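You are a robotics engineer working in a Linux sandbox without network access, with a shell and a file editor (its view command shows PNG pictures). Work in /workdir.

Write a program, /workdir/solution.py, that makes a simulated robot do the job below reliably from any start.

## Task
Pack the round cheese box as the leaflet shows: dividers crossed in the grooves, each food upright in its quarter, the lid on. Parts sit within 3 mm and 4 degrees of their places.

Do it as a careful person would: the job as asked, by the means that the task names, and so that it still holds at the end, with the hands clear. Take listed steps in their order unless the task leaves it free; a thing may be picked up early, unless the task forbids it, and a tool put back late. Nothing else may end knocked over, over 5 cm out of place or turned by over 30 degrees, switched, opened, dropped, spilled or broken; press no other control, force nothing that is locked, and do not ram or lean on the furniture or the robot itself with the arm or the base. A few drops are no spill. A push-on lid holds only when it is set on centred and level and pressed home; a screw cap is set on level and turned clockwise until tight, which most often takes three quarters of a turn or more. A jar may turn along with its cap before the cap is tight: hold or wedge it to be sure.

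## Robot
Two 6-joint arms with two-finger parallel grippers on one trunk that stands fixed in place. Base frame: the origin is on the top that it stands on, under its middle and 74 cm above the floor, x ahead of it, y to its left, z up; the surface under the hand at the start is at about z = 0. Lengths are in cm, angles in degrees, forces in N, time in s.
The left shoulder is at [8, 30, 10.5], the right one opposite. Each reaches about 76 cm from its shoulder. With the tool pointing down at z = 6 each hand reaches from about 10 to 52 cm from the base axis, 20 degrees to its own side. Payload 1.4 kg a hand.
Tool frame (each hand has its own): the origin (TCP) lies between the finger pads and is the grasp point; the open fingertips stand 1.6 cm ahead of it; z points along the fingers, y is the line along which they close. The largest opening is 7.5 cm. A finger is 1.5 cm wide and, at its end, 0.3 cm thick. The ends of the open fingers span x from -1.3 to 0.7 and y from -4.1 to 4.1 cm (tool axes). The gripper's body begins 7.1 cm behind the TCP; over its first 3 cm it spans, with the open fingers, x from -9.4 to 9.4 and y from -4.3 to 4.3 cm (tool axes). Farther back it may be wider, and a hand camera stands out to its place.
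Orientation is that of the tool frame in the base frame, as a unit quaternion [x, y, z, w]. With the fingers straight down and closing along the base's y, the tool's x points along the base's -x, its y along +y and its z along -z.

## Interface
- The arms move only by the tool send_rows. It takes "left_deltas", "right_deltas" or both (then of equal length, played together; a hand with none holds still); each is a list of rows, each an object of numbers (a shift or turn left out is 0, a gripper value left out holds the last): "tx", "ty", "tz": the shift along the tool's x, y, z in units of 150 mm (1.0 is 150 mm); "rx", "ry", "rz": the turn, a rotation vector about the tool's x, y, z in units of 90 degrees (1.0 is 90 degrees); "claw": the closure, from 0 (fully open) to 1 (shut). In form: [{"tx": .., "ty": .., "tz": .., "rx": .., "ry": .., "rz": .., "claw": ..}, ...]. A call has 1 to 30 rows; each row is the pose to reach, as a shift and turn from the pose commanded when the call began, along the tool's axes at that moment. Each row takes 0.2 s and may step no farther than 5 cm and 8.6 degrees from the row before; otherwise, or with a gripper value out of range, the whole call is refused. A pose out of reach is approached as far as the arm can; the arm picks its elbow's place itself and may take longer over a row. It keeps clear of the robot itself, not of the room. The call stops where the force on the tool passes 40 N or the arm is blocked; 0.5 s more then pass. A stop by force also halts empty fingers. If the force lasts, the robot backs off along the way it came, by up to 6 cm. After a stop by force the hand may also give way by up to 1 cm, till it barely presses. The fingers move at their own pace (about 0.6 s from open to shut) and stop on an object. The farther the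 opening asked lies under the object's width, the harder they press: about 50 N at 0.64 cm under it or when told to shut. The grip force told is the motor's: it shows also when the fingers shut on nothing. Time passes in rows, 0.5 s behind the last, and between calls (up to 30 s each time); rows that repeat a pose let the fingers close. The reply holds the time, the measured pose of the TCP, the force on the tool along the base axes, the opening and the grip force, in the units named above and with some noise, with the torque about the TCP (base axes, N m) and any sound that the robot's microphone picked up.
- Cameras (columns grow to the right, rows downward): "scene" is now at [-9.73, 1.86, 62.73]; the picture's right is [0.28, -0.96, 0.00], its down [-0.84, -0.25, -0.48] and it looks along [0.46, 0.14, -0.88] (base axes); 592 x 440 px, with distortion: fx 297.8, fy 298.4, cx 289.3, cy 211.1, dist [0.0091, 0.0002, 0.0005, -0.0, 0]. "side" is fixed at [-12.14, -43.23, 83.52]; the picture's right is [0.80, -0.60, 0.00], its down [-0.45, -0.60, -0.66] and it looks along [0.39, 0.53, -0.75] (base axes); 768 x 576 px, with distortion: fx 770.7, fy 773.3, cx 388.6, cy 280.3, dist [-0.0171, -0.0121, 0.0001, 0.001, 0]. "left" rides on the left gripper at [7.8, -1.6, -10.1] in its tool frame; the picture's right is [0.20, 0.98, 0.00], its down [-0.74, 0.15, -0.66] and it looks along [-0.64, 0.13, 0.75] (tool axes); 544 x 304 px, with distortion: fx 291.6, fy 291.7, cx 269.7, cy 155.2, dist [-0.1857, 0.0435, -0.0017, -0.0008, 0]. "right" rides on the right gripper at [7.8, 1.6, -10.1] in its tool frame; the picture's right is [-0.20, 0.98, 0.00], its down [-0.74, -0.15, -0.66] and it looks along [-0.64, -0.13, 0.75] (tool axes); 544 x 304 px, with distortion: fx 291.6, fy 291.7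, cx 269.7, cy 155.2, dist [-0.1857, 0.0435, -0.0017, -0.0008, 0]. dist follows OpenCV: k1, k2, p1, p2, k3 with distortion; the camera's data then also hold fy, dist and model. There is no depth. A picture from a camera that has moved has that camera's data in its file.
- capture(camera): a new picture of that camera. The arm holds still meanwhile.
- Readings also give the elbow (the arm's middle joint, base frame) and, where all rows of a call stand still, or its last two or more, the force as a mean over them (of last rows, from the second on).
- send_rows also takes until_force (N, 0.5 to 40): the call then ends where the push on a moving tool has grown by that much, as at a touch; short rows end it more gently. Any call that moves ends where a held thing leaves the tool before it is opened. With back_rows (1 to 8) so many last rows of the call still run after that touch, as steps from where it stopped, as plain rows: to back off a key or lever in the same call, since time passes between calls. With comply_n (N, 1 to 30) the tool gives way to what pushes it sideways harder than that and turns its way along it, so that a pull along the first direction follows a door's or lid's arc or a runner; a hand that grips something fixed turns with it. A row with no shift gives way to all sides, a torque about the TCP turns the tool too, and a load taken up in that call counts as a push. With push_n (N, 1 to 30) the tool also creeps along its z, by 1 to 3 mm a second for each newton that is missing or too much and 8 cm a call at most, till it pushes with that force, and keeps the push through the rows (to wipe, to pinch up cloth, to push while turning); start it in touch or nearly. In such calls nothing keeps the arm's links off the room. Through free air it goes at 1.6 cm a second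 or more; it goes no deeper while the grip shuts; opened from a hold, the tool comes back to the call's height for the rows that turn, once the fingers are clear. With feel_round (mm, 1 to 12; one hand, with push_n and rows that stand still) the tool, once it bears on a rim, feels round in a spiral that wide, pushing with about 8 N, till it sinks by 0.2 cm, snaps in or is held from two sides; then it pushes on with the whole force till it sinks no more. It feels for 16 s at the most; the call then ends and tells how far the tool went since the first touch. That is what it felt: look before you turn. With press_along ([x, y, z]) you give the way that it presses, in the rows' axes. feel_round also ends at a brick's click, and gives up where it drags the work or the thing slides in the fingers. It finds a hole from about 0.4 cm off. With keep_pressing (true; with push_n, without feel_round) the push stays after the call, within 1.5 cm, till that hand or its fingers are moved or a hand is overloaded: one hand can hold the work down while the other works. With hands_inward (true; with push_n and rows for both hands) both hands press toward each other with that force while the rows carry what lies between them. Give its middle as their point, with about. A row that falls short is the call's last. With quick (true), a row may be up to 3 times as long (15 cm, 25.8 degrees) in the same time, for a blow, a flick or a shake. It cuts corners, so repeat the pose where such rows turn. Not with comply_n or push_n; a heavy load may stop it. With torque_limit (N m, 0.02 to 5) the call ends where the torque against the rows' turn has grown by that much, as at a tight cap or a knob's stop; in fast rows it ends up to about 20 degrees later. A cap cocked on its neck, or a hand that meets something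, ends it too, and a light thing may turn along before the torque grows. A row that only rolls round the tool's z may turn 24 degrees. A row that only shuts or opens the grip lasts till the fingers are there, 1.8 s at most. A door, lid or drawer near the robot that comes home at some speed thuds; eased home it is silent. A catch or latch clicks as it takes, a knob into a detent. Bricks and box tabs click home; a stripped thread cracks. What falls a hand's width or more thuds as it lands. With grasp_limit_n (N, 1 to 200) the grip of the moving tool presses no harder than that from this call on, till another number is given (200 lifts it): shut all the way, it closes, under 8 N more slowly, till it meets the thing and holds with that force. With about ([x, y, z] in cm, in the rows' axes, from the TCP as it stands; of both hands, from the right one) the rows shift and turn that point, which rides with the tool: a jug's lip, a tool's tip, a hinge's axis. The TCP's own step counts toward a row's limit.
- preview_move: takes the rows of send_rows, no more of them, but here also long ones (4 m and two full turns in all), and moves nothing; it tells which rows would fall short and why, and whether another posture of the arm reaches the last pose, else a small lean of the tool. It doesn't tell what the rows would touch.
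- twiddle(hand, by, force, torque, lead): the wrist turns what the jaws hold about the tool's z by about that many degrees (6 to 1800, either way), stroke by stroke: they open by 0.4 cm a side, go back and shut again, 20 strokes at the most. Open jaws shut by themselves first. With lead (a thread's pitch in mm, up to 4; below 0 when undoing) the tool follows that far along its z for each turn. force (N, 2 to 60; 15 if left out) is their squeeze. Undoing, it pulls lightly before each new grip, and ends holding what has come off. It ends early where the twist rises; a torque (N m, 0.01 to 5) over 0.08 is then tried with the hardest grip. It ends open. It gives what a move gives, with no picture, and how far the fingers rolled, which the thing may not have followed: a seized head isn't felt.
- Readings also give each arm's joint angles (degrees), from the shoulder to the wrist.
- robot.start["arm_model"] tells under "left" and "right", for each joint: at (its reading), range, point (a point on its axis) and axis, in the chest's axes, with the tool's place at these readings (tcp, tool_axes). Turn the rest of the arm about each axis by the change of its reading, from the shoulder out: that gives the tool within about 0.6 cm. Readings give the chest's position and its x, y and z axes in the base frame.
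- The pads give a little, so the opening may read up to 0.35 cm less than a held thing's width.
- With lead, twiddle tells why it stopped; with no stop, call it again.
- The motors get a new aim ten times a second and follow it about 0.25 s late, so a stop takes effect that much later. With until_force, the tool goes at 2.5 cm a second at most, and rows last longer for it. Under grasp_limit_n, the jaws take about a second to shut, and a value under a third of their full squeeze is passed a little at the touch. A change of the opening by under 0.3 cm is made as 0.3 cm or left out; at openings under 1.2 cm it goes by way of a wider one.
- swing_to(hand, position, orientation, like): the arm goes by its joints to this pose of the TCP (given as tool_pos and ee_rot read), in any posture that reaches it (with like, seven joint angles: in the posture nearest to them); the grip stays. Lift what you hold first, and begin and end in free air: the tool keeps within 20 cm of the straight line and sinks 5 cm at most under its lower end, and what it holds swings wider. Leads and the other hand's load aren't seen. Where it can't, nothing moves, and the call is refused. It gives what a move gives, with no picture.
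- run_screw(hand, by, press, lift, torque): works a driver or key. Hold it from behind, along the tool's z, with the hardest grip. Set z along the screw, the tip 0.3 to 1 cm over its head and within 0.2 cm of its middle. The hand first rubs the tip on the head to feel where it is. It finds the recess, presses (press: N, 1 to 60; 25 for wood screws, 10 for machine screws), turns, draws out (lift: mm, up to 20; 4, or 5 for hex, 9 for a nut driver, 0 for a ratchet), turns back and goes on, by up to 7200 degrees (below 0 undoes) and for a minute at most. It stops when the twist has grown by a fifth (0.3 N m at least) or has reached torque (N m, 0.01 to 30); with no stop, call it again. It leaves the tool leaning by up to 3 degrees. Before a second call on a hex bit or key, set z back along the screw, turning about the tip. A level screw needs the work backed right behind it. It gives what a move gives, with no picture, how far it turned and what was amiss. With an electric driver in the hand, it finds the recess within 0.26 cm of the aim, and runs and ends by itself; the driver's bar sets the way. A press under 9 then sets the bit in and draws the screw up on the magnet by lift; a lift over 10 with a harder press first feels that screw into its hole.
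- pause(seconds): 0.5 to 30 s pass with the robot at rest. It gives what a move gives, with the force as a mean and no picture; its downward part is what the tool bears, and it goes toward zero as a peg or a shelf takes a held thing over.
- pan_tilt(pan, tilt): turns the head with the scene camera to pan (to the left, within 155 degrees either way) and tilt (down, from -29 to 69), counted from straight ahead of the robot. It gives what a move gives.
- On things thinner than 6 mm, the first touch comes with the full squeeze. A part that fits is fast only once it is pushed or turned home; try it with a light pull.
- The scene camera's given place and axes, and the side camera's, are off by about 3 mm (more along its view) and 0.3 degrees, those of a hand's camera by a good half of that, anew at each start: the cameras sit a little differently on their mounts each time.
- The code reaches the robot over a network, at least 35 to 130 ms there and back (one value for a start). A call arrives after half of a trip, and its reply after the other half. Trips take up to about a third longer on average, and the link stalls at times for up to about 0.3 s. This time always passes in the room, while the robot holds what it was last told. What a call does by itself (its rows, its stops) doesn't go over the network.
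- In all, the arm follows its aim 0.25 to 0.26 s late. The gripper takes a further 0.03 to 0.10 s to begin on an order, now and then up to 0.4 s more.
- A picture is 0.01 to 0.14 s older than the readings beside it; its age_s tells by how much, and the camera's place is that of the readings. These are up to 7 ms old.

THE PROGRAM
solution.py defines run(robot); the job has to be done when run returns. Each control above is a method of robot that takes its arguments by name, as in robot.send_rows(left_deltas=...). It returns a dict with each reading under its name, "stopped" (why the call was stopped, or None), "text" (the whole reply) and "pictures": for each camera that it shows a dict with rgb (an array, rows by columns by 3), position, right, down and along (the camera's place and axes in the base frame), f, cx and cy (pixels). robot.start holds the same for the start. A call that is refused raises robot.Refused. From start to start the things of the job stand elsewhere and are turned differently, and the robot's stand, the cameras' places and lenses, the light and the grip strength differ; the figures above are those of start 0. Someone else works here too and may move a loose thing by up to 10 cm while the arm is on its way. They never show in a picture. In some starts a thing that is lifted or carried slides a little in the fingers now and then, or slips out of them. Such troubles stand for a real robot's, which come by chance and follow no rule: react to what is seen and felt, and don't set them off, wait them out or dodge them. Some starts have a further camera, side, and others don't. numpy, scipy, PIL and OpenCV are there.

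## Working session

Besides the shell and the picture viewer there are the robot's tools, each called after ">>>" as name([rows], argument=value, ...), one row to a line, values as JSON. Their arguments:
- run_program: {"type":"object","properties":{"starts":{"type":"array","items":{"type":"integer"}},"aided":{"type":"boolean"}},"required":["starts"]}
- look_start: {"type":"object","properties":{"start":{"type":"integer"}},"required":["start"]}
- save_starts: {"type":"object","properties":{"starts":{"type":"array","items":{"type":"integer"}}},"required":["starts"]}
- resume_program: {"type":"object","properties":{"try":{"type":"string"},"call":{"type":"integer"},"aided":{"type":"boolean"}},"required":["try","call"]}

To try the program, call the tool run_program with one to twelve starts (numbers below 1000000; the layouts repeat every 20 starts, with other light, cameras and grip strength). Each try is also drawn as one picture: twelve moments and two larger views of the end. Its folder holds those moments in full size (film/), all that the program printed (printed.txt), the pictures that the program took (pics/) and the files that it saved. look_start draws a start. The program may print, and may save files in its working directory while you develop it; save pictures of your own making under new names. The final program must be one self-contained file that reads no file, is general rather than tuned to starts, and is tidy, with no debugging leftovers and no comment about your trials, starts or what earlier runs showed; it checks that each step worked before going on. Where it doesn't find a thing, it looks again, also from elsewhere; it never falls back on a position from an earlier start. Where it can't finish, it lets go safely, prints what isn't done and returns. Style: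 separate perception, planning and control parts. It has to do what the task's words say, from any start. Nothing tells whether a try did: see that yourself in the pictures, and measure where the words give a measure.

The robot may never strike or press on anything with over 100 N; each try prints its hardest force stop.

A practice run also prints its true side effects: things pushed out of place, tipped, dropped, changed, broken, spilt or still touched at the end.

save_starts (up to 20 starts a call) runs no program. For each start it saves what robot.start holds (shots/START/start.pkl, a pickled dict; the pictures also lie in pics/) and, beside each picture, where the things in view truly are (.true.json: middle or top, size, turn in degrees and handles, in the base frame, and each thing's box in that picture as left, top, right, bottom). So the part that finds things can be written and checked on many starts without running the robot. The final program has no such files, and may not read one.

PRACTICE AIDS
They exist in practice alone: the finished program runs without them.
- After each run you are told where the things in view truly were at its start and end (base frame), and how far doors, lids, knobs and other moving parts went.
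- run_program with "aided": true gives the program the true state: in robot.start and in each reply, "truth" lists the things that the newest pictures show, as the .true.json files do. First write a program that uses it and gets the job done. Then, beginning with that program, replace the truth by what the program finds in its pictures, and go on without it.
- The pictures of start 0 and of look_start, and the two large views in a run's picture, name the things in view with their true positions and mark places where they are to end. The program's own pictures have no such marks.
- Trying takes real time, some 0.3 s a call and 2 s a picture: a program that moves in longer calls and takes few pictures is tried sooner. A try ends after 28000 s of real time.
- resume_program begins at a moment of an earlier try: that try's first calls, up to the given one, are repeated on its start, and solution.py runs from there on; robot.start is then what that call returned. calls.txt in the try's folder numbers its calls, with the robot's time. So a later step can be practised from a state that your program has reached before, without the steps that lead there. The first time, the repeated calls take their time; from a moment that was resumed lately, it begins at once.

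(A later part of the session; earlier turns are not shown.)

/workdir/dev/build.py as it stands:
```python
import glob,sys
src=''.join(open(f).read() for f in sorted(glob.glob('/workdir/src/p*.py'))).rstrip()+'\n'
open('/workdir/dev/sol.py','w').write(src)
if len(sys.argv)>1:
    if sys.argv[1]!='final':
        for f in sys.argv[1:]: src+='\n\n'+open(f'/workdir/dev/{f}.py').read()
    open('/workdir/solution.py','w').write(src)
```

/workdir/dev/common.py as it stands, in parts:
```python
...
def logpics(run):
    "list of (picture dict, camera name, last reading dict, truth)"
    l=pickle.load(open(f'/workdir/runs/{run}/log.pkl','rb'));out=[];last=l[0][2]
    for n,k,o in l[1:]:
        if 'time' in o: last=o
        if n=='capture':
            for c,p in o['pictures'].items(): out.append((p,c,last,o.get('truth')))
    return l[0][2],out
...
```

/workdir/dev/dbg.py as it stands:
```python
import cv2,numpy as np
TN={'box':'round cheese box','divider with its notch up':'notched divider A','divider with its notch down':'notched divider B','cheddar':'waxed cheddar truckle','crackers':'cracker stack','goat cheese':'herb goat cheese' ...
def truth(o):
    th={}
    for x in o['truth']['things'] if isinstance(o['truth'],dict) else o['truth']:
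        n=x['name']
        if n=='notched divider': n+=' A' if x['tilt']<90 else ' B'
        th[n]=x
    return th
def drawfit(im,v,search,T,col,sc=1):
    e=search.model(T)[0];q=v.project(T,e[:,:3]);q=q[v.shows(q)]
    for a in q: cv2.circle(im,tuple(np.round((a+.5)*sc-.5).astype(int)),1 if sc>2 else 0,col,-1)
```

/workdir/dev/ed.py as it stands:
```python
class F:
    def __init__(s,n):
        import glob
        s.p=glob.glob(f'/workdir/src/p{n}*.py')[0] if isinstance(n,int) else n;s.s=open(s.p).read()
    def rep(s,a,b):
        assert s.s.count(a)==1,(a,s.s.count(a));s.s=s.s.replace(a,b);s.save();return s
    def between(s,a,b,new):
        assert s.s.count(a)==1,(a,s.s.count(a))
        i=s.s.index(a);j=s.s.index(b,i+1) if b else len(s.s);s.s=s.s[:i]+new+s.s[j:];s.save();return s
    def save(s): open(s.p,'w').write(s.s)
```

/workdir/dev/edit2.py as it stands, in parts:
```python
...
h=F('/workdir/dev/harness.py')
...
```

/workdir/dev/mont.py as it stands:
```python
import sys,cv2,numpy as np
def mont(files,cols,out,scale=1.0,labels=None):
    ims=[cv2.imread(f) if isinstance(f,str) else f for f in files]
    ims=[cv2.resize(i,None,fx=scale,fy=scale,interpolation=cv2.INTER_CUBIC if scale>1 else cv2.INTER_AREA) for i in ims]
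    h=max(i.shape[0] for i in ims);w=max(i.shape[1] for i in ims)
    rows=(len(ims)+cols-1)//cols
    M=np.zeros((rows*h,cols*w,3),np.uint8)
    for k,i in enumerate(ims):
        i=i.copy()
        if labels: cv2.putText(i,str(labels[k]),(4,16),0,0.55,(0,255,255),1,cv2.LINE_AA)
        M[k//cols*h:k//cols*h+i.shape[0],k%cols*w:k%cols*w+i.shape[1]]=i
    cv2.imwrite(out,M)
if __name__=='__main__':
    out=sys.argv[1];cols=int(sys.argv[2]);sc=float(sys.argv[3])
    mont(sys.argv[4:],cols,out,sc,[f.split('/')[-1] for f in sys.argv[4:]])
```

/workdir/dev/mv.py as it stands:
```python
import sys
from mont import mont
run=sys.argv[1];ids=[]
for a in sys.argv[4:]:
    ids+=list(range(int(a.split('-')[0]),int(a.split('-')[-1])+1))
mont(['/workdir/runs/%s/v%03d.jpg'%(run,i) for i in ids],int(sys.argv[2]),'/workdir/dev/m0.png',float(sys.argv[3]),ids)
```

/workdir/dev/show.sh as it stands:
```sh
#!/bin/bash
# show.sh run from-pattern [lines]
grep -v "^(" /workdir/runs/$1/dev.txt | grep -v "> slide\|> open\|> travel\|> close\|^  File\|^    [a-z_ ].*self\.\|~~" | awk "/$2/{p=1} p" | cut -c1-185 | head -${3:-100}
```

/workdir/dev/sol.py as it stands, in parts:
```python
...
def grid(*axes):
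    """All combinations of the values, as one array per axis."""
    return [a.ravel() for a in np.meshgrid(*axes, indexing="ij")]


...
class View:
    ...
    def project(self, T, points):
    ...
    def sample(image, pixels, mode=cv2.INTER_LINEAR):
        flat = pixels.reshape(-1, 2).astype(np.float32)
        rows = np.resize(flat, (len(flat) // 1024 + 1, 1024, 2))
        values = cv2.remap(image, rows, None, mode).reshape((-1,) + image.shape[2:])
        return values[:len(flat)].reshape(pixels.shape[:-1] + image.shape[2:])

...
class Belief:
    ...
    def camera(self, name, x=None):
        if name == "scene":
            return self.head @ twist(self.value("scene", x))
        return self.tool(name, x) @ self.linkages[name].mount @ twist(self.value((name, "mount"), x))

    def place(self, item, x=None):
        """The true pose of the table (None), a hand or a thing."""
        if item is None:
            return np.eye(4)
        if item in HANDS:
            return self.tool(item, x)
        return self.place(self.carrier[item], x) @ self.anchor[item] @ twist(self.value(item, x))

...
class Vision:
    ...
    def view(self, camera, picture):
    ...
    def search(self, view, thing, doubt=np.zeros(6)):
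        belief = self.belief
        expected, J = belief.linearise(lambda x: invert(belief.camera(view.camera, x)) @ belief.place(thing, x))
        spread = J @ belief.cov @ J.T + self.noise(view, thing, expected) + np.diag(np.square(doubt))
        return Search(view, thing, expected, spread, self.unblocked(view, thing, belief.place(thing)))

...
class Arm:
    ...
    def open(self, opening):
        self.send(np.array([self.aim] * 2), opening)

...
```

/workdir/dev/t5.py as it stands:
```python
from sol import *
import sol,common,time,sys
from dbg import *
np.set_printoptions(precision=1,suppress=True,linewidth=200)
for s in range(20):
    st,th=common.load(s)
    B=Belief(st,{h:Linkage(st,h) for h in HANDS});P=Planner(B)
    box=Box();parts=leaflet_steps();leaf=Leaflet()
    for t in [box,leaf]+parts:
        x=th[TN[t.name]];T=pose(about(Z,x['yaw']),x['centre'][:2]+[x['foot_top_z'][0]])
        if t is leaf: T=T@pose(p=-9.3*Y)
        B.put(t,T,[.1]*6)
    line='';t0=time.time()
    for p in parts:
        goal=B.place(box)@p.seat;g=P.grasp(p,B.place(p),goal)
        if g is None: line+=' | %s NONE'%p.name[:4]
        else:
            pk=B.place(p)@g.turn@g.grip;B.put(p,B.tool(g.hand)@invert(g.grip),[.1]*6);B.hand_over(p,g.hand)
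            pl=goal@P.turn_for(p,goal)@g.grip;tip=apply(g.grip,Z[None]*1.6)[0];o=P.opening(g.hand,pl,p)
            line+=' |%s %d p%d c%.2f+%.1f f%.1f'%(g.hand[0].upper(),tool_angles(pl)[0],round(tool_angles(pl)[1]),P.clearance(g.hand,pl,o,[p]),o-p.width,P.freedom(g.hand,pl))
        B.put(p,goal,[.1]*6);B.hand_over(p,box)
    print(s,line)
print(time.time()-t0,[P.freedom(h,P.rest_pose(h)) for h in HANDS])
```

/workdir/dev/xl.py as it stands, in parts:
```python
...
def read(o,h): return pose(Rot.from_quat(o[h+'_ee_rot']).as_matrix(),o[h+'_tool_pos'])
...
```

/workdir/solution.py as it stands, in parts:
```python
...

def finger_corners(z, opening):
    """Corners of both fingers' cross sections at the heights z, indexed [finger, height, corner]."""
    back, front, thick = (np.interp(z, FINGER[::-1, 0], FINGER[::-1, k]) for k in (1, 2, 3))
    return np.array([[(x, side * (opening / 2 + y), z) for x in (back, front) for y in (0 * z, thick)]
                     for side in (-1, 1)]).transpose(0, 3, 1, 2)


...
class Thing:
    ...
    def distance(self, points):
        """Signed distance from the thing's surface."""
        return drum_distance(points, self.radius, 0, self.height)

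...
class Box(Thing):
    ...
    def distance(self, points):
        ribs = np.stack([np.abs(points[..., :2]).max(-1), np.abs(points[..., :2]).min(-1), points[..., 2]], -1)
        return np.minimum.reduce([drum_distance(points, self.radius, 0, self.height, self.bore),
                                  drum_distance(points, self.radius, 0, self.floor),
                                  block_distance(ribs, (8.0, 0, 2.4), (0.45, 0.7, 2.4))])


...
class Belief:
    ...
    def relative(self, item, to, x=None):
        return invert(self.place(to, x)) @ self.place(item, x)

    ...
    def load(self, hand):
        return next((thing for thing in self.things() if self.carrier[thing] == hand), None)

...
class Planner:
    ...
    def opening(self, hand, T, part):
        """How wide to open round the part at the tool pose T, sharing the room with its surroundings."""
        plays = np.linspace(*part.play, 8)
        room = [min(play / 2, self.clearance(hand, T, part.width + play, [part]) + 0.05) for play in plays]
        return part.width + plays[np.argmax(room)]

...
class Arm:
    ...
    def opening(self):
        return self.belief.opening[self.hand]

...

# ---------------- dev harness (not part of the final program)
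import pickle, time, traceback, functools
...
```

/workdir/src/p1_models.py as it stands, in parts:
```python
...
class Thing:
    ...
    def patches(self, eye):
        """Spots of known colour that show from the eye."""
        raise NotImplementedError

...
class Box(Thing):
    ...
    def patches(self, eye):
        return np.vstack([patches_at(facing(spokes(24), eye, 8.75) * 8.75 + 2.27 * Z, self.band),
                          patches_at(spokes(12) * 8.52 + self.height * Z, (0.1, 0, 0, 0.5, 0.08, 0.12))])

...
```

```bash
cd /workdir; cat > dev/pf.py <<'EOF'
import re,sys,glob,numpy as np
def nums(s): return np.array([float(x) for x in re.findall(r'-?\d+\.?\d*',s)])
rows=[]
for f in sorted(sum([glob.glob('/workdir/runs/%s*/dev.txt'%a) for a in sys.argv[1:]],[])):
    L=open(f).read().split('\n');cur=None
    for l in L:
        if 'TRUE' in l: byaw=float(re.search(r' yaw(-?\d+\.\d) TRUE',l).group(1))
        if '> place_food' in l: cur=dict(n=l.split()[2],run=f.split('/')[3][9:],st=[])
        if cur is None: continue
        if '> settle' in l: v=nums(l);cur['yaw'],cur['pitch']=v[3]-byaw,v[4];cur['k']=0
        if ' rows ' in l and 'k' in cur and 'done' not in cur: cur['k']+=1;cur['h']=l.split()[2]
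        if 'settled' in l: cur['st']=nums(l)[:3]
        if '> let_go' in l: cur['done']=1
        if 'obs '+cur['n'] in l and 'done' not in cur and 'err' in l: cur['pre']=nums(l.split('err')[1])[:3]
        if 'PACKED' in l:
            e=nums(l.split('est')[1])[:2];er=nums(l.split('err')[1])[:2] if 'err' in l else np.zeros(2);d=e-er-np.sign(e)*3.25
            a=np.radians(cur['yaw']);R=np.array([[np.cos(a),np.sin(a)],[-np.sin(a),np.cos(a)]]);b=np.radians(cur['yaw']+byaw);Rb=np.array([[np.cos(b),np.sin(b)],[-np.sin(b),np.cos(b)]])
            rows.append((cur['n'],cur['run'],cur['h'],round(cur['yaw']),round(cur['pitch']),cur['k'],np.round(np.r_[Rb@cur['st'][:2],cur['st'][2]],2),np.round(R@cur.get('pre',np.zeros(3))[:2],2),np.round(R@(e-np.sign(e)*3.25),2),np.round(R@d,2)));cur=None
for r in sorted(rows,key=lambda r:(r[0],r[2])): print(r[0][:4],*r[1:6],'settled',r[6],'inhand err',r[7],'est',r[8],'true',r[9])
EOF
python dev/pf.py 012
```

```text
ched 40 l 45 20 4 settled [-0.03  0.01  0.02] inhand err [0.16 0.03] est [-0.15  0.08] true [-0.11  0.04]
ched 42 l 45 25 1 settled [ 0.    0.   -0.02] inhand err [-0.01 -0.04] est [-0.16 -0.06] true [-0.06  0.07]
ched 44 l 45 20 1 settled [-0.01  0.02  0.08] inhand err [0.17 0.  ] est [-0.2 -0. ] true [-0.18 -0.03]
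ched 44 l 45 15 3 settled [0.02 0.01 0.03] inhand err [0.07 0.01] est [-0.06  0.04] true [-0.04  0.01]
ched 47 l 45 20 7 settled [0.04 0.04 0.23] inhand err [0.12 0.04] est [-0.15  0.01] true [-0.07  0.08]
ched 49 l 98 30 7 settled [ 0.05 -0.02  0.05] inhand err [0.12 0.08] est [-0.01  0.02] true [-0.1   0.02]
ched 50 l 45 30 1 settled [ 0.01 -0.05  0.05] inhand err [ 0.13 -0.1 ] est [-0.07 -0.  ] true [-0.04 -0.02]
ched 51 l 45 19 3 settled [-0.06 -0.   -0.01] inhand err [0.21 0.01] est [-0.2   0.07] true [-0.21  0.06]
ched 51 l 45 14 1 settled [-0.04 -0.   -0.01] inhand err [ 0.11 -0.02] est [-0.14 -0.03] true [-0.13 -0.01]
ched 53 l 45 15 1 settled [-0.04 -0.    0.  ] inhand err [0.16 0.09] est [-0.24  0.01] true [-0.2  0. ]
ched 53 l 45 15 1 settled [-0.    0.04  0.07] inhand err [0.09 0.11] est [-0.16  0.07] true [-0.13  0.06]
ched 54 l 45 19 6 settled [ 0.05 -0.02 -0.05] inhand err [0.22 0.08] est [-0.16  0.06] true [-0.12 -0.01]
ched 43 r 128 12 2 settled [0.01 0.   0.02] inhand err [ 0.12 -0.16] est [-0.07  0.04] true [-0.17  0.07]
ched 46 r 112 20 1 settled [ 0.02  0.02 -0.07] inhand err [ 0.16 -0.  ] est [-0.1   0.04] true [-0.19  0.09]
ched 48 r 135 15 5 settled [-0.04 -0.02 -0.01] inhand err [ 0.13 -0.03] est [-0.13  0.01] true [-0.05  0.02]
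crac 40 l 135 10 2 settled [ 0.05 -0.   -0.04] inhand err [0.02 0.08] est [0.04 0.02] true [-0.08 -0.06]
crac 42 l 135 10 1 settled [-0.02  0.04  0.01] inhand err [0.02 0.04] est [-0.01  0.04] true [0.01 0.01]
crac 43 l 135 20 2 settled [0.01 0.02 0.09] inhand err [-0.02 -0.08] est [-0.01  0.04] true [0.01 0.13]
crac 44 l 135 10 5 settled [-0.03  0.05  0.01] inhand err [0.08 0.02] est [-0.07  0.03] true [-0.16 -0.02]
crac 46 l 135 19 6 settled [-0.01  0.04  0.03] inhand err [0.07 0.01] est [-0.02  0.04] true [-0.07 -0.07]
crac 47 l 135 10 1 settled [-0.01  0.03  0.  ] inhand err [-0.01  0.02] est [-0.05  0.01] true [-0.05 -0.05]
crac 48 l 135 20 2 settled [ 0.   -0.02  0.04] inhand err [-0.04 -0.04] est [-0.   -0.03] true [ 0.06 -0.01]
crac 49 l 135 20 1 settled [-0.02 -0.05  0.04] inhand err [ 0.13 -0.05] est [ 0.01 -0.04] true [-0.08 -0.08]
crac 50 l -45 25 1 settled [-0.05 -0.    0.08] inhand err [ 0.2  -0.01] est [-0.08  0.03] true [-0.2   0.04]
crac 51 l 135 10 2 settled [ 0.01  0.   -0.03] inhand err [ 0.04 -0.02] est [-0.05 -0.01] true [-0.06  0.06]
crac 53 l 135 10 1 settled [-0.05  0.04 -0.03] inhand err [0.17 0.11] est [-0.12  0.01] true [-0.2  -0.01]
crac 54 l 135 10 1 settled [-0.    0.01  0.03] inhand err [0.13 0.06] est [-0.05 -0.04] true [-0.18 -0.08]
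goat 40 l 45 25 7 settled [ 0.07 -0.01  0.06] inhand err [-0.02  0.05] est [0.16 0.02] true [ 0.11 -0.04]
goat 44 l 45 25 7 settled [0.1  0.02 0.08] inhand err [-0.02  0.04] est [0.18 0.11] true [0.09 0.05]
goat 46 l 45 40 7 settled [ 0.21 -0.    0.17] inhand err [-0.11 -0.03] est [0.4  0.04] true [0.35 0.08]
goat 46 l 45 25 7 settled [0.09 0.03 0.07] inhand err [ 0.05 -0.04] est [0.16 0.01] true [0.06 0.08]
goat 47 l 45 25 3 settled [0.01 0.04 0.04] inhand err [-0.02 -0.02] est [0.1  0.03] true [0.05 0.05]
goat 48 l 45 40 7 settled [ 0.34 -0.01  0.23] inhand err [-0.03 -0.01] est [ 0.59 -0.08] true [ 0.64 -0.07]
goat 48 l 45 25 7 settled [0.09 0.01 0.06] inhand err [0.13 0.01] est [ 0.16 -0.05] true [-0.01 -0.04]
goat 54 l 45 25 7 settled [0.09 0.03 0.06] inhand err [0.09 0.01] est [0.14 0.07] true [0.09 0.09]
goat 42 r 172 28 2 settled [-0.03 -0.01  0.05] inhand err [0.05 0.06] est [ 0.04 -0.02] true [-0.09 -0.11]
goat 43 r 172 29 2 settled [-0.04 -0.02  0.08] inhand err [-0.1  -0.01] est [ 0.08 -0.06] true [ 0.04 -0.08]
goat 49 r 172 28 4 settled [0.04 0.   0.09] inhand err [ 0.03 -0.07] est [0.1  0.01] true [-0.05  0.1 ]
goat 50 r 172 28 3 settled [ 0.01 -0.01  0.06] inhand err [0.08 0.05] est [ 0.14 -0.11] true [-0.04 -0.24]
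goat 51 r 172 29 4 settled [ 0.01 -0.01  0.  ] inhand err [ 0.06 -0.05] est [0.07 0.05] true [0.1  0.04]
goat 53 r 165 35 7 settled [ 0.08 -0.03  0.1 ] inhand err [0.12 0.05] est [0.24 0.06] true [-0.02  0.05]
jar 47 l 135 20 2 settled [-0.02  0.    0.06] inhand err [-0.04  0.08] est [0.07 0.03] true [-0.01 -0.04]
jar 40 r 135 25 1 settled [0.05 0.03 0.04] inhand err [0.07 0.04] est [ 0.13 -0.02] true [ 0.11 -0.04]
jar 42 r 135 25 3 settled [0.05 0.02 0.04] inhand err [-0.02  0.02] est [ 0.18 -0.01] true [ 0.2  -0.07]
jar 43 r 135 24 7 settled [0.04 0.   0.26] inhand err [-0.03 -0.11] est [ 0.27 -0.06] true [ 0.19 -0.05]
jar 43 r 135 24 1 settled [-0.    0.03  0.09] inhand err [ 0.11 -0.01] est [0.08 0.08] true [-0.04  0.14]
jar 44 r 135 24 1 settled [0.01 0.01 0.  ] inhand err [ 0.11 -0.08] est [0.1  0.06] true [-0.04  0.04]
jar 46 r 135 25 7 settled [0.1  0.06 0.05] inhand err [-0.07 -0.07] est [0.2 0. ] true [0.14 0.01]
jar 48 r 135 25 1 settled [-0.05  0.02  0.03] inhand err [-0.04 -0.07] est [ 0.04 -0.  ] true [0.08 0.02]
jar 49 r 135 24 1 settled [-0.01  0.03  0.1 ] inhand err [ 0.02 -0.13] est [ 0.06 -0.01] true [-0.06  0.05]
jar 50 r 135 25 7 settled [-0.04  0.01  0.05] inhand err [-0.06 -0.01] est [ 0.08 -0.04] true [0.03 0.04]
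jar 51 r 135 25 1 settled [-0.03  0.04  0.01] inhand err [ 0.03 -0.08] est [0.05 0.05] true [0.05 0.06]
jar 53 r 135 25 7 settled [0.04 0.11 0.1 ] inhand err [-0.02 -0.01] est [0.16 0.08] true [0.13 0.08]
jar 54 r 135 24 7 settled [0.11 0.09 0.08] inhand err [ 0.03 -0.04] est [0.22 0.04] true [0.18 0.06]
jar 54 r 135 25 4 settled [-0.01  0.03  0.05] inhand err [ 0.04 -0.04] est [0.08 0.03] true [-0.04  0.11]
```

```bash
cd /workdir/dev; cat > replay.py <<'EOF'
"replay(run, upto, hook): re-run the run's own solution on its log; returns (module namespace, job)"
import pickle,os,numpy as np
class Stop(BaseException): pass
def replay(run,upto,hook=None,src=None):
    log=pickle.load(open(f'/workdir/runs/{run}/log.pkl','rb'))
    ns={};code=open(src or f'/workdir/runs/{run}/solution.py').read().split('# ---------------- dev harness')[0];exec(code,ns)
    class R:
        start=log[0][2];i=0
        class Refused(Exception): pass
        def __getattr__(s,n):
            def g(**k):
                if hook: hook(R.i,ns,job,log)
                if R.i>=upto or R.i+1>=len(log): raise Stop
                R.i+=1;assert log[R.i][0]==n,(R.i,n,log[R.i][0]);return log[R.i][2]
            return g
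    job=ns['Job'](R())
    try: job.run()
    except Stop: pass
    return ns,job,log
EOF
cat > r1.py <<'EOF'
from replay import *
import sys
np.set_printoptions(precision=2,suppress=True,linewidth=200)
def hook(i,ns,job,log):
    if i in ids:
        B=job.belief;T=B.relative('left',job.box);z=np.arange(1.6,-6,-.1)
        c=ns['apply'](T,ns['finger_corners'](z,B.opening['left']).reshape(-1,3));d=job.box.distance(c);k=d.argmin()
        print(i,'tcp',T[:3,3],'min',d[k].round(2),c[k],'tool',ns['apply'](ns['invert'](T),c[k][None])[0],[ (ns['apply'](ns['invert'](B.relative(p,job.box)),c),) and round(p.distance(ns['apply'](ns['invert'](B.relative(p,job.box)),c)).min(),2) for p in job.parts[:4]])
ids=range(134,146);replay('012_start48',146,hook)
EOF
time python r1.py; python mv.py 012_start48 2 0.9 47 48
```

```text
134 tcp [-3.89 -3.65  8.93] min 3.35 [-5.54 -1.83  7.83] tool [0.61 2.46 0.9 ] [np.float64(2.78), np.float64(2.9), np.float64(7.48), np.float64(4.13)]
135 tcp [-3.63 -3.76  4.19] min 0.18 [-2.78 -7.71  5.73] tool [ 0.69 -3.39 -2.6 ] [np.float64(0.66), np.float64(0.5), np.float64(6.24), np.float64(2.14)]
136 tcp [-3.69 -3.77  4.14] min 0.14 [-2.84 -7.72  5.69] tool [ 0.69 -3.39 -2.6 ] [np.float64(0.66), np.float64(0.54), np.float64(6.27), np.float64(2.16)]
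137 tcp [-3.47 -3.52  3.95] min 0.19 [-7.73 -2.79  5.75] tool [ 0.7   3.53 -3.  ] [np.float64(0.39), np.float64(0.32), np.float64(5.94), np.float64(1.85)]
138 tcp [-3.45 -3.5   3.89] min 0.15 [-2.71 -7.76  5.71] tool [ 0.7  -3.53 -3.  ] [np.float64(0.37), np.float64(0.29), np.float64(5.91), np.float64(1.82)]
139 tcp [-3.49 -3.44  3.89] min 0.14 [-7.75 -2.73  5.69] tool [ 0.7   3.53 -3.  ] [np.float64(0.31), np.float64(0.32), np.float64(5.87), np.float64(1.78)]
140 tcp [-3.48 -3.48  3.89] min 0.14 [-7.75 -2.76  5.69] tool [ 0.7   3.53 -3.  ] [np.float64(0.34), np.float64(0.32), np.float64(5.9), np.float64(1.81)]
141 tcp [-3.48 -3.48  3.88] min 0.14 [-7.74 -2.75  5.68] tool [ 0.7   3.53 -3.  ] [np.float64(0.34), np.float64(0.32), np.float64(5.9), np.float64(1.8)]
142 tcp [-3.45 -3.52  3.88] min 0.13 [-2.71 -7.78  5.69] tool [ 0.7  -3.53 -3.  ] [np.float64(0.39), np.float64(0.28), np.float64(5.93), np.float64(1.84)]
143 tcp [-3.5  -3.49  3.81] min 0.1 [-7.76 -2.75  5.63] tool [ 0.7   3.53 -3.  ] [np.float64(0.34), np.float64(0.32), np.float64(5.92), np.float64(1.8)]
144 tcp [-3.52 -3.57  3.81] min -0.02 [-2.55 -7.95  5.57] tool [ 0.7  -3.78 -2.9 ] [np.float64(0.22), np.float64(0.14), np.float64(6.07), np.float64(1.75)]
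145 tcp [-4.03 -3.99  8.12] min 2.51 [-2.15 -6.07  7.24] tool [ 0.62 -2.81  0.6 ] [np.float64(2.23), np.float64(2.24), np.float64(7.49), np.float64(3.68)]
real	0m31.876s
user	0m43.922s
sys	0m2.221s
```

View /workdir/dev/m0.png

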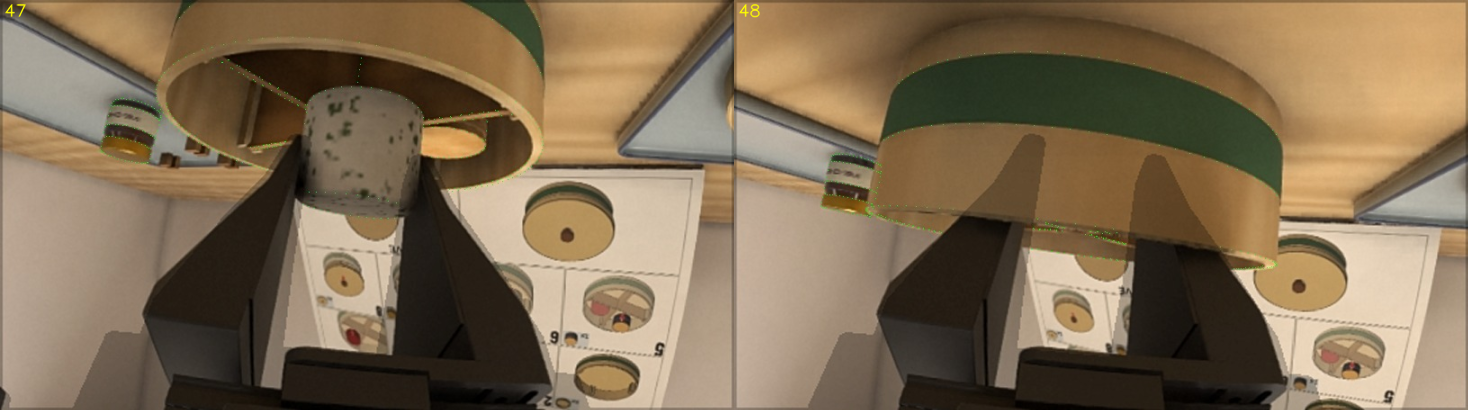

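```bash
cd /workdir/dev; cat > ev.py <<'EOF'
"events: things that moved while no hand was near; slides of held things"
import pickle,sys,glob,numpy as np
from scipy.spatial.transform import Rotation as Ro
for f in sorted(sum([glob.glob('/workdir/runs/%s*/log.pkl'%a) for a in sys.argv[1:]],[])):
    log=pickle.load(open(f,'rb'));last={};out=[];hist=[]
    for i,(n,k,o) in enumerate(log):
        if 'left_tool_pos' in o: hist.append((i,np.array([o['left_tool_pos'],o['right_tool_pos']]),o['left_finger_force'],o['right_finger_force']))
        tr=o.get('truth')
        if not tr: continue
        for x in tr['things'] if isinstance(tr,dict) else tr:
            nm=x['name']+(' A' if x['tilt']<90 else ' B')*(x['name']=='notched divider');c=np.array(x['centre'])
            if nm in last:
                j,p=last[nm]
                gripped=any(h[0]>=j and ((np.linalg.norm(h[1][0]-p)<7 and h[2]>3) or (np.linalg.norm(h[1][1]-p)<7 and h[3]>3)) for h in hist)
                if np.linalg.norm(c-p)>.45 and (not gripped or 'cheese box' in nm) and not (p[2]<3 and np.linalg.norm(p[:2]-last['round cheese box'][1][:2])<7 and 'cheese box' not in nm): out.append('%s #%d-%d %s->%s'%(nm,j,i,p,c))
            last[nm]=i,c
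    print(f.split('/')[3],*out,sep='\n   ')
EOF
python ev.py 011 012
```

```text
Traceback (most recent call last):
  File "/workdir/dev/ev.py", line 11, in <module>
    nm=x['name']+(' A' if x['tilt']<90 else ' B')*(x['name']=='notched divider');c=np.array(x['centre'])
                          ~^^^^^^^^
KeyError: 'tilt'
```

```bash
cd /workdir/dev; sed -i "s/x\['tilt'\]<90/x.get('tilt',0)<90/; s/c=np.array(x\['centre'\])/c=np.array(x.get('centre',[0,0,0]))/" ev.py; python ev.py 011 012 | cut -c1-150
```

```text
011_start21
   notched divider A #32-33 [ 39.  -14.5   9.1]->[31.7 10.   9.1]
   notched divider A #62-63 [ 28.4 -29.5  27.6]->[ 36.1 -12.3  18.2]
   notched divider A #65-66 [31.4 10.   9.4]->[ 36.1 -13.4  18.9]
   notched divider A #68-69 [ 28.4 -29.5  27.6]->[ 36.3 -12.1  18.2]
   notched divider A #71-72 [31.3 10.   9.3]->[ 36.2 -13.5  18.9]
   notched divider A #74-75 [ 28.5 -29.5  27.7]->[ 36.2 -12.1  18.3]
   notched divider A #77-78 [31.2 10.   9.3]->[ 36.2 -13.4  19.1]
   notched divider A #80-81 [ 28.6 -29.4  27.7]->[ 36.2 -12.3  18.2]
   notched divider B #118-119 [ 43.4 -13.2   9.3]->[31.6 10.   8.9]
   notched divider B #145-146 [ 33.7 -29.8  30. ]->[ 39.3 -10.2  18.8]
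   waxed cheddar truckle #180-181 [ 24.6 -23.8   8.8]->[35.   6.8  8.9]
   cracker stack #206-207 [ 22.  -14.1   8.9]->[34.4 13.3  9.1]
   herb goat cheese #227-228 [ 33.2 -21.4   8.7]->[27.7 12.5  8.6]
   fig chutney jar #248-249 [ 30.2 -11.9   8.8]->[28.6  6.   8.9]
   round box lid #302-303 [34.5 36.9  8.8]->[31.5  9.8  8.8]
   round box lid #316-317 [31.6  9.9  6.4]->[31.9 10.3  6.4]
011_start25
   notched divider A #33-34 [ 40.  -14.5   9.2]->[33.5  9.5  9.3]
   notched divider B #67-68 [ 44.5 -14.1   9. ]->[33.3  9.4  9. ]
   notched divider B #76-77 [ 33.3 -29.6  28.7]->[ 39.8 -11.2  17.9]
   notched divider B #86-87 [ 33.5 -29.5  28.8]->[ 39.6 -11.   17.7]
   notched divider B #96-97 [ 33.5 -29.5  28.8]->[ 39.6 -11.   18. ]
   notched divider B #120-121 [ 33.6 -29.6  28.6]->[ 39.6 -11.1  18.1]
   cracker stack #180-181 [ 23.7 -10.7   9. ]->[37.1 11.9  8.9]
   herb goat cheese #201-202 [ 32.8 -20.1   8.6]->[30.7 13.1  8.9]
011_start32
   notched divider A #32-33 [30.8  3.1  9.2]->[23.1 29.3  9.1]
   notched divider B #55-56 [35.4  3.2  9.1]->[23.5 29.3  9.1]
   cracker stack #98-99 [14.5  7.4  9.1]->[26.  32.9  9. ]
   herb goat cheese #117-118 [23.6 -2.1  8.6]->[29.3 19.3  8.9]
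   fig chutney jar #141-142 [23.1  7.9  8.8]->[20.1 26.   9.1]
   round box lid #167-168 [23.  56.4  8.8]->[23.2 29.7  8.9]
012_start40
   notched divider A #31-32 [ 35.4 -11.6   8.9]->[28.5 14.7  9.1]
   notched divider B #56-57 [ 39.9 -11.7   9.1]->[28.2 14.6  9.1]
   waxed cheddar truckle #83-84 [ 19.3 -16.4   8.8]->[32.4 13.2  9. ]
   cracker stack #107-108 [19.3 -6.5  8.9]->[28.1  6.9  9.3]
   herb goat cheese #130-131 [ 27.9 -16.4   8.6]->[23.8 15.8  8.7]
   fig chutney jar #157-158 [27.7 -6.8  8.9]->[26.6 10.1  9.2]
   round box lid #186-187 [29.2 42.3  8.9]->[28.2 14.7  9. ]
012_start42
   notched divider A #33-34 [ 35.5 -12.6   9. ]->[27.7 15.4  9.3]
   notched divider B #63-64 [ 40.  -12.4   9.2]->[27.7 15.2  9.1]
   waxed cheddar truckle #85-86 [ 19.3 -17.6   8.5]->[31.  12.5  8.9]
   cracker stack #105-106 [19.2 -7.7  9. ]->[31.1 18.8  9.1]
   herb goat cheese #117-118 [ 28.1 -17.7   2.2]->[ 31.  -13.3   2.2]
   herb goat cheese #126-127 [ 30.8 -13.4   8.6]->[24.3 18.6  8.8]
   fig chutney jar #147-148 [27.7 -7.8  8.9]->[24.5 12.1  9. ]
   round box lid #176-177 [28.3 40.4  8.9]->[27.8 15.7  8.2]
   round box lid #195-196 [27.7 15.6  8.7]->[32.5 51.  10.7]
   round box lid #262-263 [27.8 58.3  8.7]->[36.5 33.1  9.1]
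012_start43
   notched divider A #32-33 [ 39.7 -17.2   9.1]->[30.8 10.1  9.1]
   notched divider B #57-58 [ 44.2 -17.1   9.1]->[30.6 10.4  8.8]
   notched divider B #91-92 [ 34.  -29.8  28.5]->[ 39.2 -11.1  18.2]
   waxed cheddar truckle #130-131 [ 23.3 -21.8   8.8]->[33.4  6.5  8.7]
   cracker stack #152-153 [ 23.5 -11.7   8.9]->[34.1 13.   8.9]
   herb goat cheese #174-175 [ 31.8 -22.1   8.6]->[27.9 13.5  8.6]
   fig chutney jar #194-195 [ 32.  -12.1   8.9]->[26.8  7.4  8.9]
   round box lid #275-276 [32.6 34.5  8.7]->[30.7 10.5  8.9]
012_start44
   notched divider A #32-33 [ 33.9 -12.3   9.1]->[27.4 16.5  9.2]
   notched divider B #61-62 [ 38.5 -12.4   9.2]->[27.8 16.4  9.2]
   waxed cheddar truckle #85-86 [ 17.7 -16.3   8.7]->[30.3 12.9  8.9]
   cracker stack #104-105 [18.1 -6.3  8.8]->[31.3 19.2  9.1]
   herb goat cheese #127-128 [ 26.4 -16.6   8.5]->[24.9 20.1  8.7]
   fig chutney jar #154-155 [26.6 -7.1  8.7]->[23.7 13.6  9.1]
   round box lid #212-213 [27.7 41.7  8.8]->[27.5 16.5  8.7]
   round box lid #215-216 [27.5 16.5  8.7]->[30.9 51.9 11. ]
012_start46
   notched divider A #32-33 [ 39.8 -16.3   9. ]->[30.6  9.6  9.1]
   notched divider B #56-57 [ 44.3 -16.2   9. ]->[30.4  9.6  9.1]
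   waxed cheddar truckle #87-88 [ 23.8 -21.5   9. ]->[33.6  6.5  8.9]
   cracker stack #108-109 [ 23.6 -11.2   7.5]->[33.4 12.8  8.8]
   herb goat cheese #134-135 [ 32.3 -21.    8.3]->[27.1 12.8  8. ]
   fig chutney jar #163-164 [ 32.  -11.3   8.9]->[27.3  6.3  9. ]
   round box lid #230-231 [32.9 34.4  8.7]->[30.5  9.8  8.8]
   round box lid #233-234 [30.5  9.8  8.8]->[40.7 30.4 10. ]
   round box lid #322-323 [30.5  9.9  8.8]->[41.  30.8 10.1]
   round box lid #375-376 [30.4  9.8  8.7]->[40.5 30.  10. ]
   round box lid #464-465 [30.3  9.8  8.6]->[ 29.2 -15.    8.6]
012_start47
   notched divider A #32-33 [34.2  6.4  9.1]->[32.  21.8  9.4]
   notched divider B #58-59 [38.7  6.3  9.1]->[27.8 30.7  9.1]
   waxed cheddar truckle #81-82 [17.7  2.   8.8]->[30.  27.   8.7]
   cracker stack #108-109 [18.2 11.9  8.6]->[31.5 33.3  8.9]
   herb goat cheese #127-128 [26.4  1.8  8.6]->[25.1 34.4  8.6]
   fig chutney jar #148-149 [26.7 11.8  8.9]->[23.7 28.2  9.1]
   round box lid #174-175 [28.9 54.6  8.8]->[27.6 30.8  8.6]
012_start48
   notched divider A #32-33 [ 39.5 -17.8   9.1]->[30.9  9.7  9.4]
   notched divider B #56-57 [ 44.  -18.    9.1]->[30.8 10.2  9.3]
   waxed cheddar truckle #83-84 [ 23.  -22.1   8.9]->[34.7  7.   9. ]
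   cracker stack #109-110 [ 23.4 -12.1   9. ]->[33.4 13.5  8.9]
   herb goat cheese #130-131 [ 31.7 -22.2   8.3]->[27.1 12.5  8.4]
   fig chutney jar #157-158 [ 31.9 -12.6   8.9]->[27.7  6.1  8.9]
   round box lid #222-223 [33.2 36.2  8.8]->[30.3 10.2  8.8]
012_start49
   notched divider A #33-34 [ 39.9 -18.6   9. ]->[31.9 11.6  9.1]
   notched divider B #58-59 [ 44.4 -19.2   9.1]->[31.6 11.6  9.1]
   waxed cheddar truckle #87-88 [ 23.  -20.8   8.6]->[34.   7.5  8.7]
   cracker stack #114-115 [ 24.6 -11.1   9. ]->[35.2 14.4  9. ]
   herb goat cheese #135-136 [ 31.7 -22.5   8.6]->[29.1 15.3  8.7]
   fig chutney jar #158-159 [ 33.1 -12.5   8.8]->[27.8  8.9  8.9]
   round box lid #185-186 [33.6 34.9  8.8]->[31.7 11.7  8.8]
   round cheese box #199-200 [31.7 11.8  2.8]->[32.4 12.7  2.8]
   round box lid #199-200 [31.7 11.8  6.4]->[32.4 12.8  6.4]
012_start50
   notched divider A #35-36 [ 39.7 -17.2   9.3]->[30.6 10.4  9.2]
   notched divider B #63-64 [ 44.2 -17.7   9.1]->[30.5 10.8  9. ]
   waxed cheddar truckle #94-95 [ 23.  -19.7   8.7]->[34.3  8.8  8.5]
   cracker stack #114-115 [ 24.2 -10.1   8.7]->[32.3 15.   8.8]
   herb goat cheese #135-136 [ 31.5 -21.3   8.8]->[26.4 12.1  8.6]
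   fig chutney jar #158-159 [ 32.6 -11.5   8.7]->[28.6  6.2  8.8]
   round box lid #192-193 [34.1 36.7  8.8]->[30.6 10.8  9. ]
012_start51
   notched divider A #32-33 [ 34.8 -10.9   9.2]->[27.6 16.9  9.3]
   notched divider B #70-71 [ 39.2 -10.4   9.1]->[27.5 16.8  9. ]
   waxed cheddar truckle #96-97 [ 18.9 -16.5   8.8]->[30.4 13.9  8.9]
   cracker stack #120-121 [18.6 -6.6  9. ]->[31.1 20.2  9.3]
   herb goat cheese #143-144 [ 27.4 -16.3   8.7]->[24.3 20.7  8.8]
   fig chutney jar #165-166 [27.  -6.5  8.8]->[23.9 14.3  9.1]
   round box lid #218-219 [27.8 39.8  9. ]->[27.6 17.5  8.6]
012_start53
   notched divider A #32-33 [29.2 -7.4  9.3]->[22.3 20.2  9.1]
   notched divider B #57-58 [33.5 -8.4  9.1]->[22.2 20.3  9.1]
   waxed cheddar truckle #80-81 [12.2 -7.9  8.7]->[25.8 17.5  9. ]
   fig chutney jar #91-92 [23.2 -0.6  2.6]->[20.5 -5.   2.6]
   cracker stack #101-102 [14.9  1.6  9. ]->[25.2 23.6  9.3]
   herb goat cheese #123-124 [ 20.6 -10.6   8.7]->[18.6 23.2  8.6]
   fig chutney jar #151-152 [20.3 -5.3  8.9]->[19.2 16.8  8.9]
   round box lid #211-212 [23.9 46.3  9. ]->[22.2 20.5  8.8]
   round box lid #214-215 [22.2 20.5  8.8]->[28.3 49.9 11.2]
012_start54
   notched divider A #33-34 [ 36.7 -10.6   9.1]->[28.2 14.6  9.2]
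   notched divider B #59-60 [ 41.3 -10.4   9.2]->[28.1 14.6  9.1]
   waxed cheddar truckle #83-84 [ 20.5 -15.3   8.8]->[30.9 11.3  8.9]
   cracker stack #107-108 [20.6 -5.5  9. ]->[31.9 17.4  9.2]
   herb goat cheese #127-128 [ 29.2 -15.2   8.5]->[25.4 18.5  8.7]
   fig chutney jar #157-158 [29.1 -5.7  8.8]->[24.4 11.8  9. ]
   round box lid #223-224 [28.  39.7  8.9]->[28.2 15.   8.8]
```

```bash
cd /workdir/dev; cat > r2.py <<'EOF'
from replay import *
import sys
np.set_printoptions(precision=2,suppress=True,linewidth=200)
ns,job,log=replay('012_start46',232)
B=job.belief
v=job.vision.view('scene',log[233][2]['pictures']['scene']);T=ns['invert'](B.camera('scene'))@B.place(job.box)
P=job.box.patches(ns['invert'](T)[:3,3])[:8]
print(v.sample(v.tone,v.project(T,P[:,:3])),log[233][2]['pictures']['scene']['rgb'][tuple(np.round(v.project(T,P[:,:3])).astype(int).T[::-1])])
v=job.vision.view('scene',log[6][2]['pictures']['scene']) if log[6][0]=='capture' else None
for i,(n,k,o) in enumerate(log[:12]):
    if n=='capture' and 'scene' in o['pictures']:
        v=job.vision.view('scene',o['pictures']['scene']);print(v.sample(v.tone,v.project(T,P[:,:3])))
EOF
python r2.py
```

```text
[[-0.22 -0.01  0.05]
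 [-0.34 -0.05  0.1 ]
 [-0.42 -0.11  0.12]
 [-0.53 -0.18  0.13]
 [-0.64 -0.21  0.12]
 [-0.73 -0.21  0.11]
 [-0.76 -0.15  0.07]
 [-0.72 -0.12  0.05]] [[106  81  46]
 [ 77  61  28]
 [ 75  65  33]
 [ 57  56  27]
 [ 48  50  24]
 [ 42  44  21]
 [ 44  40  20]
 [ 47  41  19]]
[[-0.21 -0.02  0.07]
 [-0.34 -0.06  0.09]
 [-0.42 -0.11  0.1 ]
 [-0.48 -0.17  0.14]
 [-0.61 -0.19  0.14]
 [-0.7  -0.2   0.14]
 [-0.79 -0.15  0.13]
 [-0.76 -0.1   0.07]]
```

```bash
cd /workdir/dev; cat > edit5.py <<'EOF'
from ed import F
F(1).rep('band = (-0.95, -0.5, -0.12, 0.45, 0.2, 0.16)','band = (-0.8, -0.38, -0.04, 0.5, 0.22, 0.18)'
).rep('''FINGER = np.array([(1.6, 0.6, -0.5, 0.3), (-0.9, 0.65, -3.1, 0.75), (-3.0, 0.7, -5.8, 1.5),
                   (-5.5, 0.7, -9.0, 2.3), (-9.0, 0.7, -9.0, 2.3)])''','''FINGER = np.array([(1.6, 0.6, -0.5, 0.3), (-0.9, 0.75, -3.1, 0.8), (-3.0, 0.85, -5.8, 1.6),
                   (-5.5, 0.85, -9.0, 2.3), (-9.0, 0.85, -9.0, 2.3)])'''
).rep('heights = np.r_[np.arange(1.6, -2.5, -0.4), -3, -4, -5.5]','heights = np.r_[np.arange(1.6, -4, -0.25), -4.5, -5.5]'
).rep('grid((-0.4, 0.0, 0.4, 0.8), (1.3, 1.7), np.arange(10.0, 41, 5))','grid((-0.4, 0.0, 0.4, 0.8), (1.3, 1.7, 2.1, 2.5), np.arange(10.0, 41, 5))')
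EOF
python edit5.py; python build.py; sed -i "s/line+=' |%s %d p%d c%.2f+%.1f f%.1f'%(g.hand\[0\].upper(),/line+=' |%s d%.1f %d p%d c%.2f+%.1f f%.1f'%(g.hand[0].upper(),p.height-tip[2],/; s/print(s,line)/print(s,'|'.join(line.split('|')[3:7]))/" t5.py; python t5.py
```

```text
0 L d1.3 -16 p20 c0.21+0.5 f3.9 |L d1.3 -107 p25 c0.39+0.9 f1.8 |L d1.3 -16 p25 c0.21+0.6 f2.2 |R d1.3 73 p20 c0.39+0.9 f3.1 
1 R d1.3 29 p30 c-0.05+0.5 f4.1 |L d1.3 52 p20 c0.33+0.8 f2.1 |R d1.3 89 p30 c0.05+0.5 f3.8 |R d1.3 52 p25 c0.44+1.1 f4.0 
2 L d1.3 -41 p25 c0.05+0.5 f3.8 |L d1.3 48 p10 c0.35+0.8 f2.4 |R d1.3 85 p30 c0.05+0.5 f2.8 |R d1.3 48 p20 c0.39+0.9 f2.9 
3 L d1.3 3 p35 c0.02+0.5 f4.4 |L d1.3 41 p20 c0.33+0.8 f2.5 |R d1.3 78 p30 c0.05+0.5 f3.8 |R d1.3 41 p20 c0.39+0.9 f3.2 
4 L d1.3 -51 p20 c0.21+0.5 f3.9 |L d1.3 38 p10 c0.35+0.8 f2.5 |L d1.3 -51 p25 c0.21+0.6 f0.4 |R d1.3 38 p20 c0.39+0.9 f2.6 
5 L d1.3 -2 p30 c0.00+0.5 f4.2 |L d1.3 35 p20 c0.33+0.8 f2.6 |R d1.3 72 p30 c0.07+0.5 f3.7 |R d1.3 35 p20 c0.39+0.9 f3.1 
6 L d1.3 7 p35 c0.02+0.5 f4.2 |L d1.3 45 p20 c0.33+0.8 f2.3 |R d1.3 82 p30 c0.05+0.5 f4.0 |R d1.3 45 p20 c0.39+0.9 f3.3 
7 L d1.3 -55 p10 c0.21+0.6 f2.8 |L d1.3 33 p10 c0.35+0.8 f2.9 |L d1.3 -55 p20 c0.20+0.6 f2.4 |L d1.3 33 p20 c0.39+0.9 f2.2 
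8 L d1.3 -88 p35 c0.02+0.5 f4.1 |L d1.3 53 p20 c0.33+0.8 f2.1 |R d1.3 91 p25 c0.03+0.5 f3.3 |R d1.3 53 p25 c0.44+1.1 f4.0 
9 L d1.3 -1 p30 c0.00+0.5 f4.3 |L d1.3 35 p20 c0.33+0.8 f2.7 |R d1.3 73 p30 c0.05+0.5 f3.3 |R d1.3 35 p20 c0.39+0.9 f3.0 
10 L d1.3 -75 p30 c0.00+0.5 f4.2 |L d1.3 -113 p25 c0.39+0.9 f1.8 |R d1.3 104 p25 c0.03+0.5 f3.0 |R d1.3 66 p20 c0.39+0.9 f3.3 
11 L d1.3 -48 p20 c0.21+0.5 f3.9 |L d1.3 40 p10 c0.35+0.8 f2.5 |R d1.3 78 p30 c0.07+0.5 f2.4 |R d1.3 41 p20 c0.39+0.9 f2.6 
12 L d1.3 -40 p10 c0.21+0.6 f2.0 |L d1.3 49 p10 c0.35+0.8 f2.6 |L d1.3 -40 p20 c0.20+0.6 f0.1 |L d1.3 49 p20 c0.39+0.9 f0.8 
13 L d1.3 -39 p10 c0.21+0.6 f2.6 |L d1.3 50 p10 c0.35+0.8 f2.3 |R d1.3 88 p35 c0.01+0.5 f2.7 |R d1.3 50 p25 c0.44+1.1 f3.0 
14 L d1.3 -51 p20 c0.21+0.5 f3.9 |L d1.3 38 p10 c0.35+0.8 f2.5 |L d1.3 -51 p25 c0.21+0.6 f0.9 |R d1.3 38 p20 c0.39+0.9 f2.8 
15 L d1.3 -2 p30 c0.00+0.5 f4.4 |L d1.3 35 p20 c0.33+0.8 f2.7 |R d1.3 72 p30 c0.07+0.5 f3.1 |R d1.3 35 p20 c0.39+0.9 f2.9 
16 L d1.3 -40 p30 c-0.06+0.5 f4.4 |L d1.3 49 p20 c0.33+0.8 f2.2 |L d1.3 -40 p35 c0.14+0.5 f2.3 |R d1.3 49 p20 c0.39+0.9 f3.3 
17 L d1.3 9 p35 c0.02+0.5 f4.2 |L d1.3 47 p20 c0.33+0.8 f2.4 |R d1.3 84 p30 c0.05+0.5 f3.7 |R d1.3 47 p20 c0.39+0.9 f3.3 
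18 L d1.3 -55 p15 c0.24+0.6 f3.3 |L d1.3 33 p10 c0.35+0.8 f2.7 |L d1.3 -55 p20 c0.20+0.6 f1.2 |R d1.3 33 p30 c0.36+0.9 f2.4 
19 L d1.3 -50 p10 c0.21+0.6 f2.8 |L d1.3 39 p10 c0.35+0.8 f2.8 |L d1.3 -50 p20 c0.20+0.6 f1.6 |L d1.3 39 p20 c0.39+0.9 f1.4 
21.943699598312378 [np.float64(0.6667928141823628), np.float64(1.6754980754424966)]
```

```bash
cd /workdir; ./dev/show.sh 012_start46 "pick crackers" 22 | cut -c1-170 | tail -14; for s in 40 42 43 44 46 47 48 49 50 51 53 54; do echo -n "$s: "; python - <<EOF
import re
L=open('/workdir/runs/012_start$s/dev.txt').read().split('\n');held=None;out=[]
for l in L:
    m=re.search(r'> (pick|let_go) (\w+)',l)
    if m: held=None;cur=m.group(2) if m.group(1)=='pick' else None
    if '> close' in l: held=cur
    m=re.search(r'obs (\w+) (ok|FAIL).*off \[(.*?)\] \[(.*?)\]',l)
    if m and m.group(1)==held:
        a=[float(x) for x in m.group(3).split()];b=[float(x) for x in m.group(4).split()]
        if abs(a[2])>.2 or abs(b[1])>2 or m.group(2)=='FAIL': out.append('%s%s z%.2f p%.0f'%(held,'!'*(m.group(2)=='FAIL'),a[2],b[1]))
print('; '.join(out[:8]))
EOF
done
```

```text
     obs crackers ok n98 q0.95 c0.84 off [0.01 0.01 0.06] [-0.0 -0.1 0.0] est [21.04 -6.97 2.48] tilt0.1 err [0.06 0.17 -0.05] tilt0
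   > settle [24.51 -11.38 6.88]y-67.5 p20.0 r-0.0 0.20000000000000007
     settled [0.03 0.07 0.10] [-0.0 -0.1 0.1]
    #104 t208 l 6 rows   rd [23.16 -12.78 5.15]y-67.6 p22.9 r-1.3 F [0 1 1] w 5.91 0.0  
   > settle [24.51 -11.38 4.68]y-67.5 p20.0 r-0.0 0.13
     settled [-0.08 0.06 -0.09] [0.0 0.1 0.1]
    #105 t211 l 7 rows {'grasp_limit_n': 6} 1.0 rd [23.11 -12.74 5.01]y-67.5 p22.9 r-1.3 F [0 -0 1] w 4.2 6.2  
    #106 t212 l 1 rows   rd [23.11 -12.74 5.01]y-67.5 p22.9 r-1.3 F [0 -0 1] w 4.2 7.2  
    #107 t215 l 8 rows   rd [23.07 -12.50 11.41]y-67.5 p22.7 r-1.2 F [0 -1 -1] w 4.14 8.3  
   PIC 38 left #108
     obs crackers ok n88 q0.93 c0.67 off [0.12 0.06 -1.37] [0.2 -1.3 -0.0] est [20.88 -7.00 7.62] tilt1.1 err [0.10 0.15 0.09] tilt1
  > place_food crackers [0.00 0.00 0.00]y-45.0 p0.0 r180.0
    #109 t221 l 27 rows   rd [33.53 12.40 12.27]y46.5 p18.0 r-2.2 F [2 -2 2] w 4.14 8.4  
   PIC 39 left #110
40: cheddar z-0.04 p-4; cheddar z-0.05 p-3; lid z0.23 p-3
42: cheddar z-0.09 p-3; cheddar z-0.08 p-3; goat z0.08 p-3; lid z-0.62 p0; lid z-0.27 p0; lid z-0.25 p3; lid! z-0.09 p0; lid! z0.11 p-0
43: B z-0.20 p3; B z-0.20 p2; B z-0.35 p4; B z-0.21 p3; B z-0.24 p1; B z-0.29 p1; cheddar z-0.01 p-3; cheddar z-0.21 p-2
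44: cheddar z-0.03 p-3; cheddar z-0.04 p-3; cheddar z-0.10 p-2; lid z0.25 p0
46: cheddar z-0.03 p-3; crackers z-1.37 p-1; goat z-0.53 p-0; goat z0.14 p-2; lid z-0.00 p4
47: cheddar z-0.08 p-4; cheddar z-0.05 p-2; crackers z-0.33 p-0; lid z0.21 p1
48: cheddar z-0.05 p-3; cheddar z-0.04 p-3; cheddar z-0.02 p-2
49: B z-0.20 p4; goat z0.13 p-3
50: cheddar z-0.10 p-4; cheddar z-0.11 p-3; goat z0.06 p-3; lid z0.33 p2
51: A z0.03 p-2; A z0.14 p-2; cheddar z0.06 p-3; cheddar z-0.02 p-4; goat z0.06 p-2; lid z0.25 p1
53: cheddar z-0.02 p-2; cheddar z-0.15 p-3; cheddar z-0.16 p-2; lid z0.24 p0
54: cheddar z0.02 p-3; cheddar z-0.02 p-2; cheddar z-0.07 p-2
```

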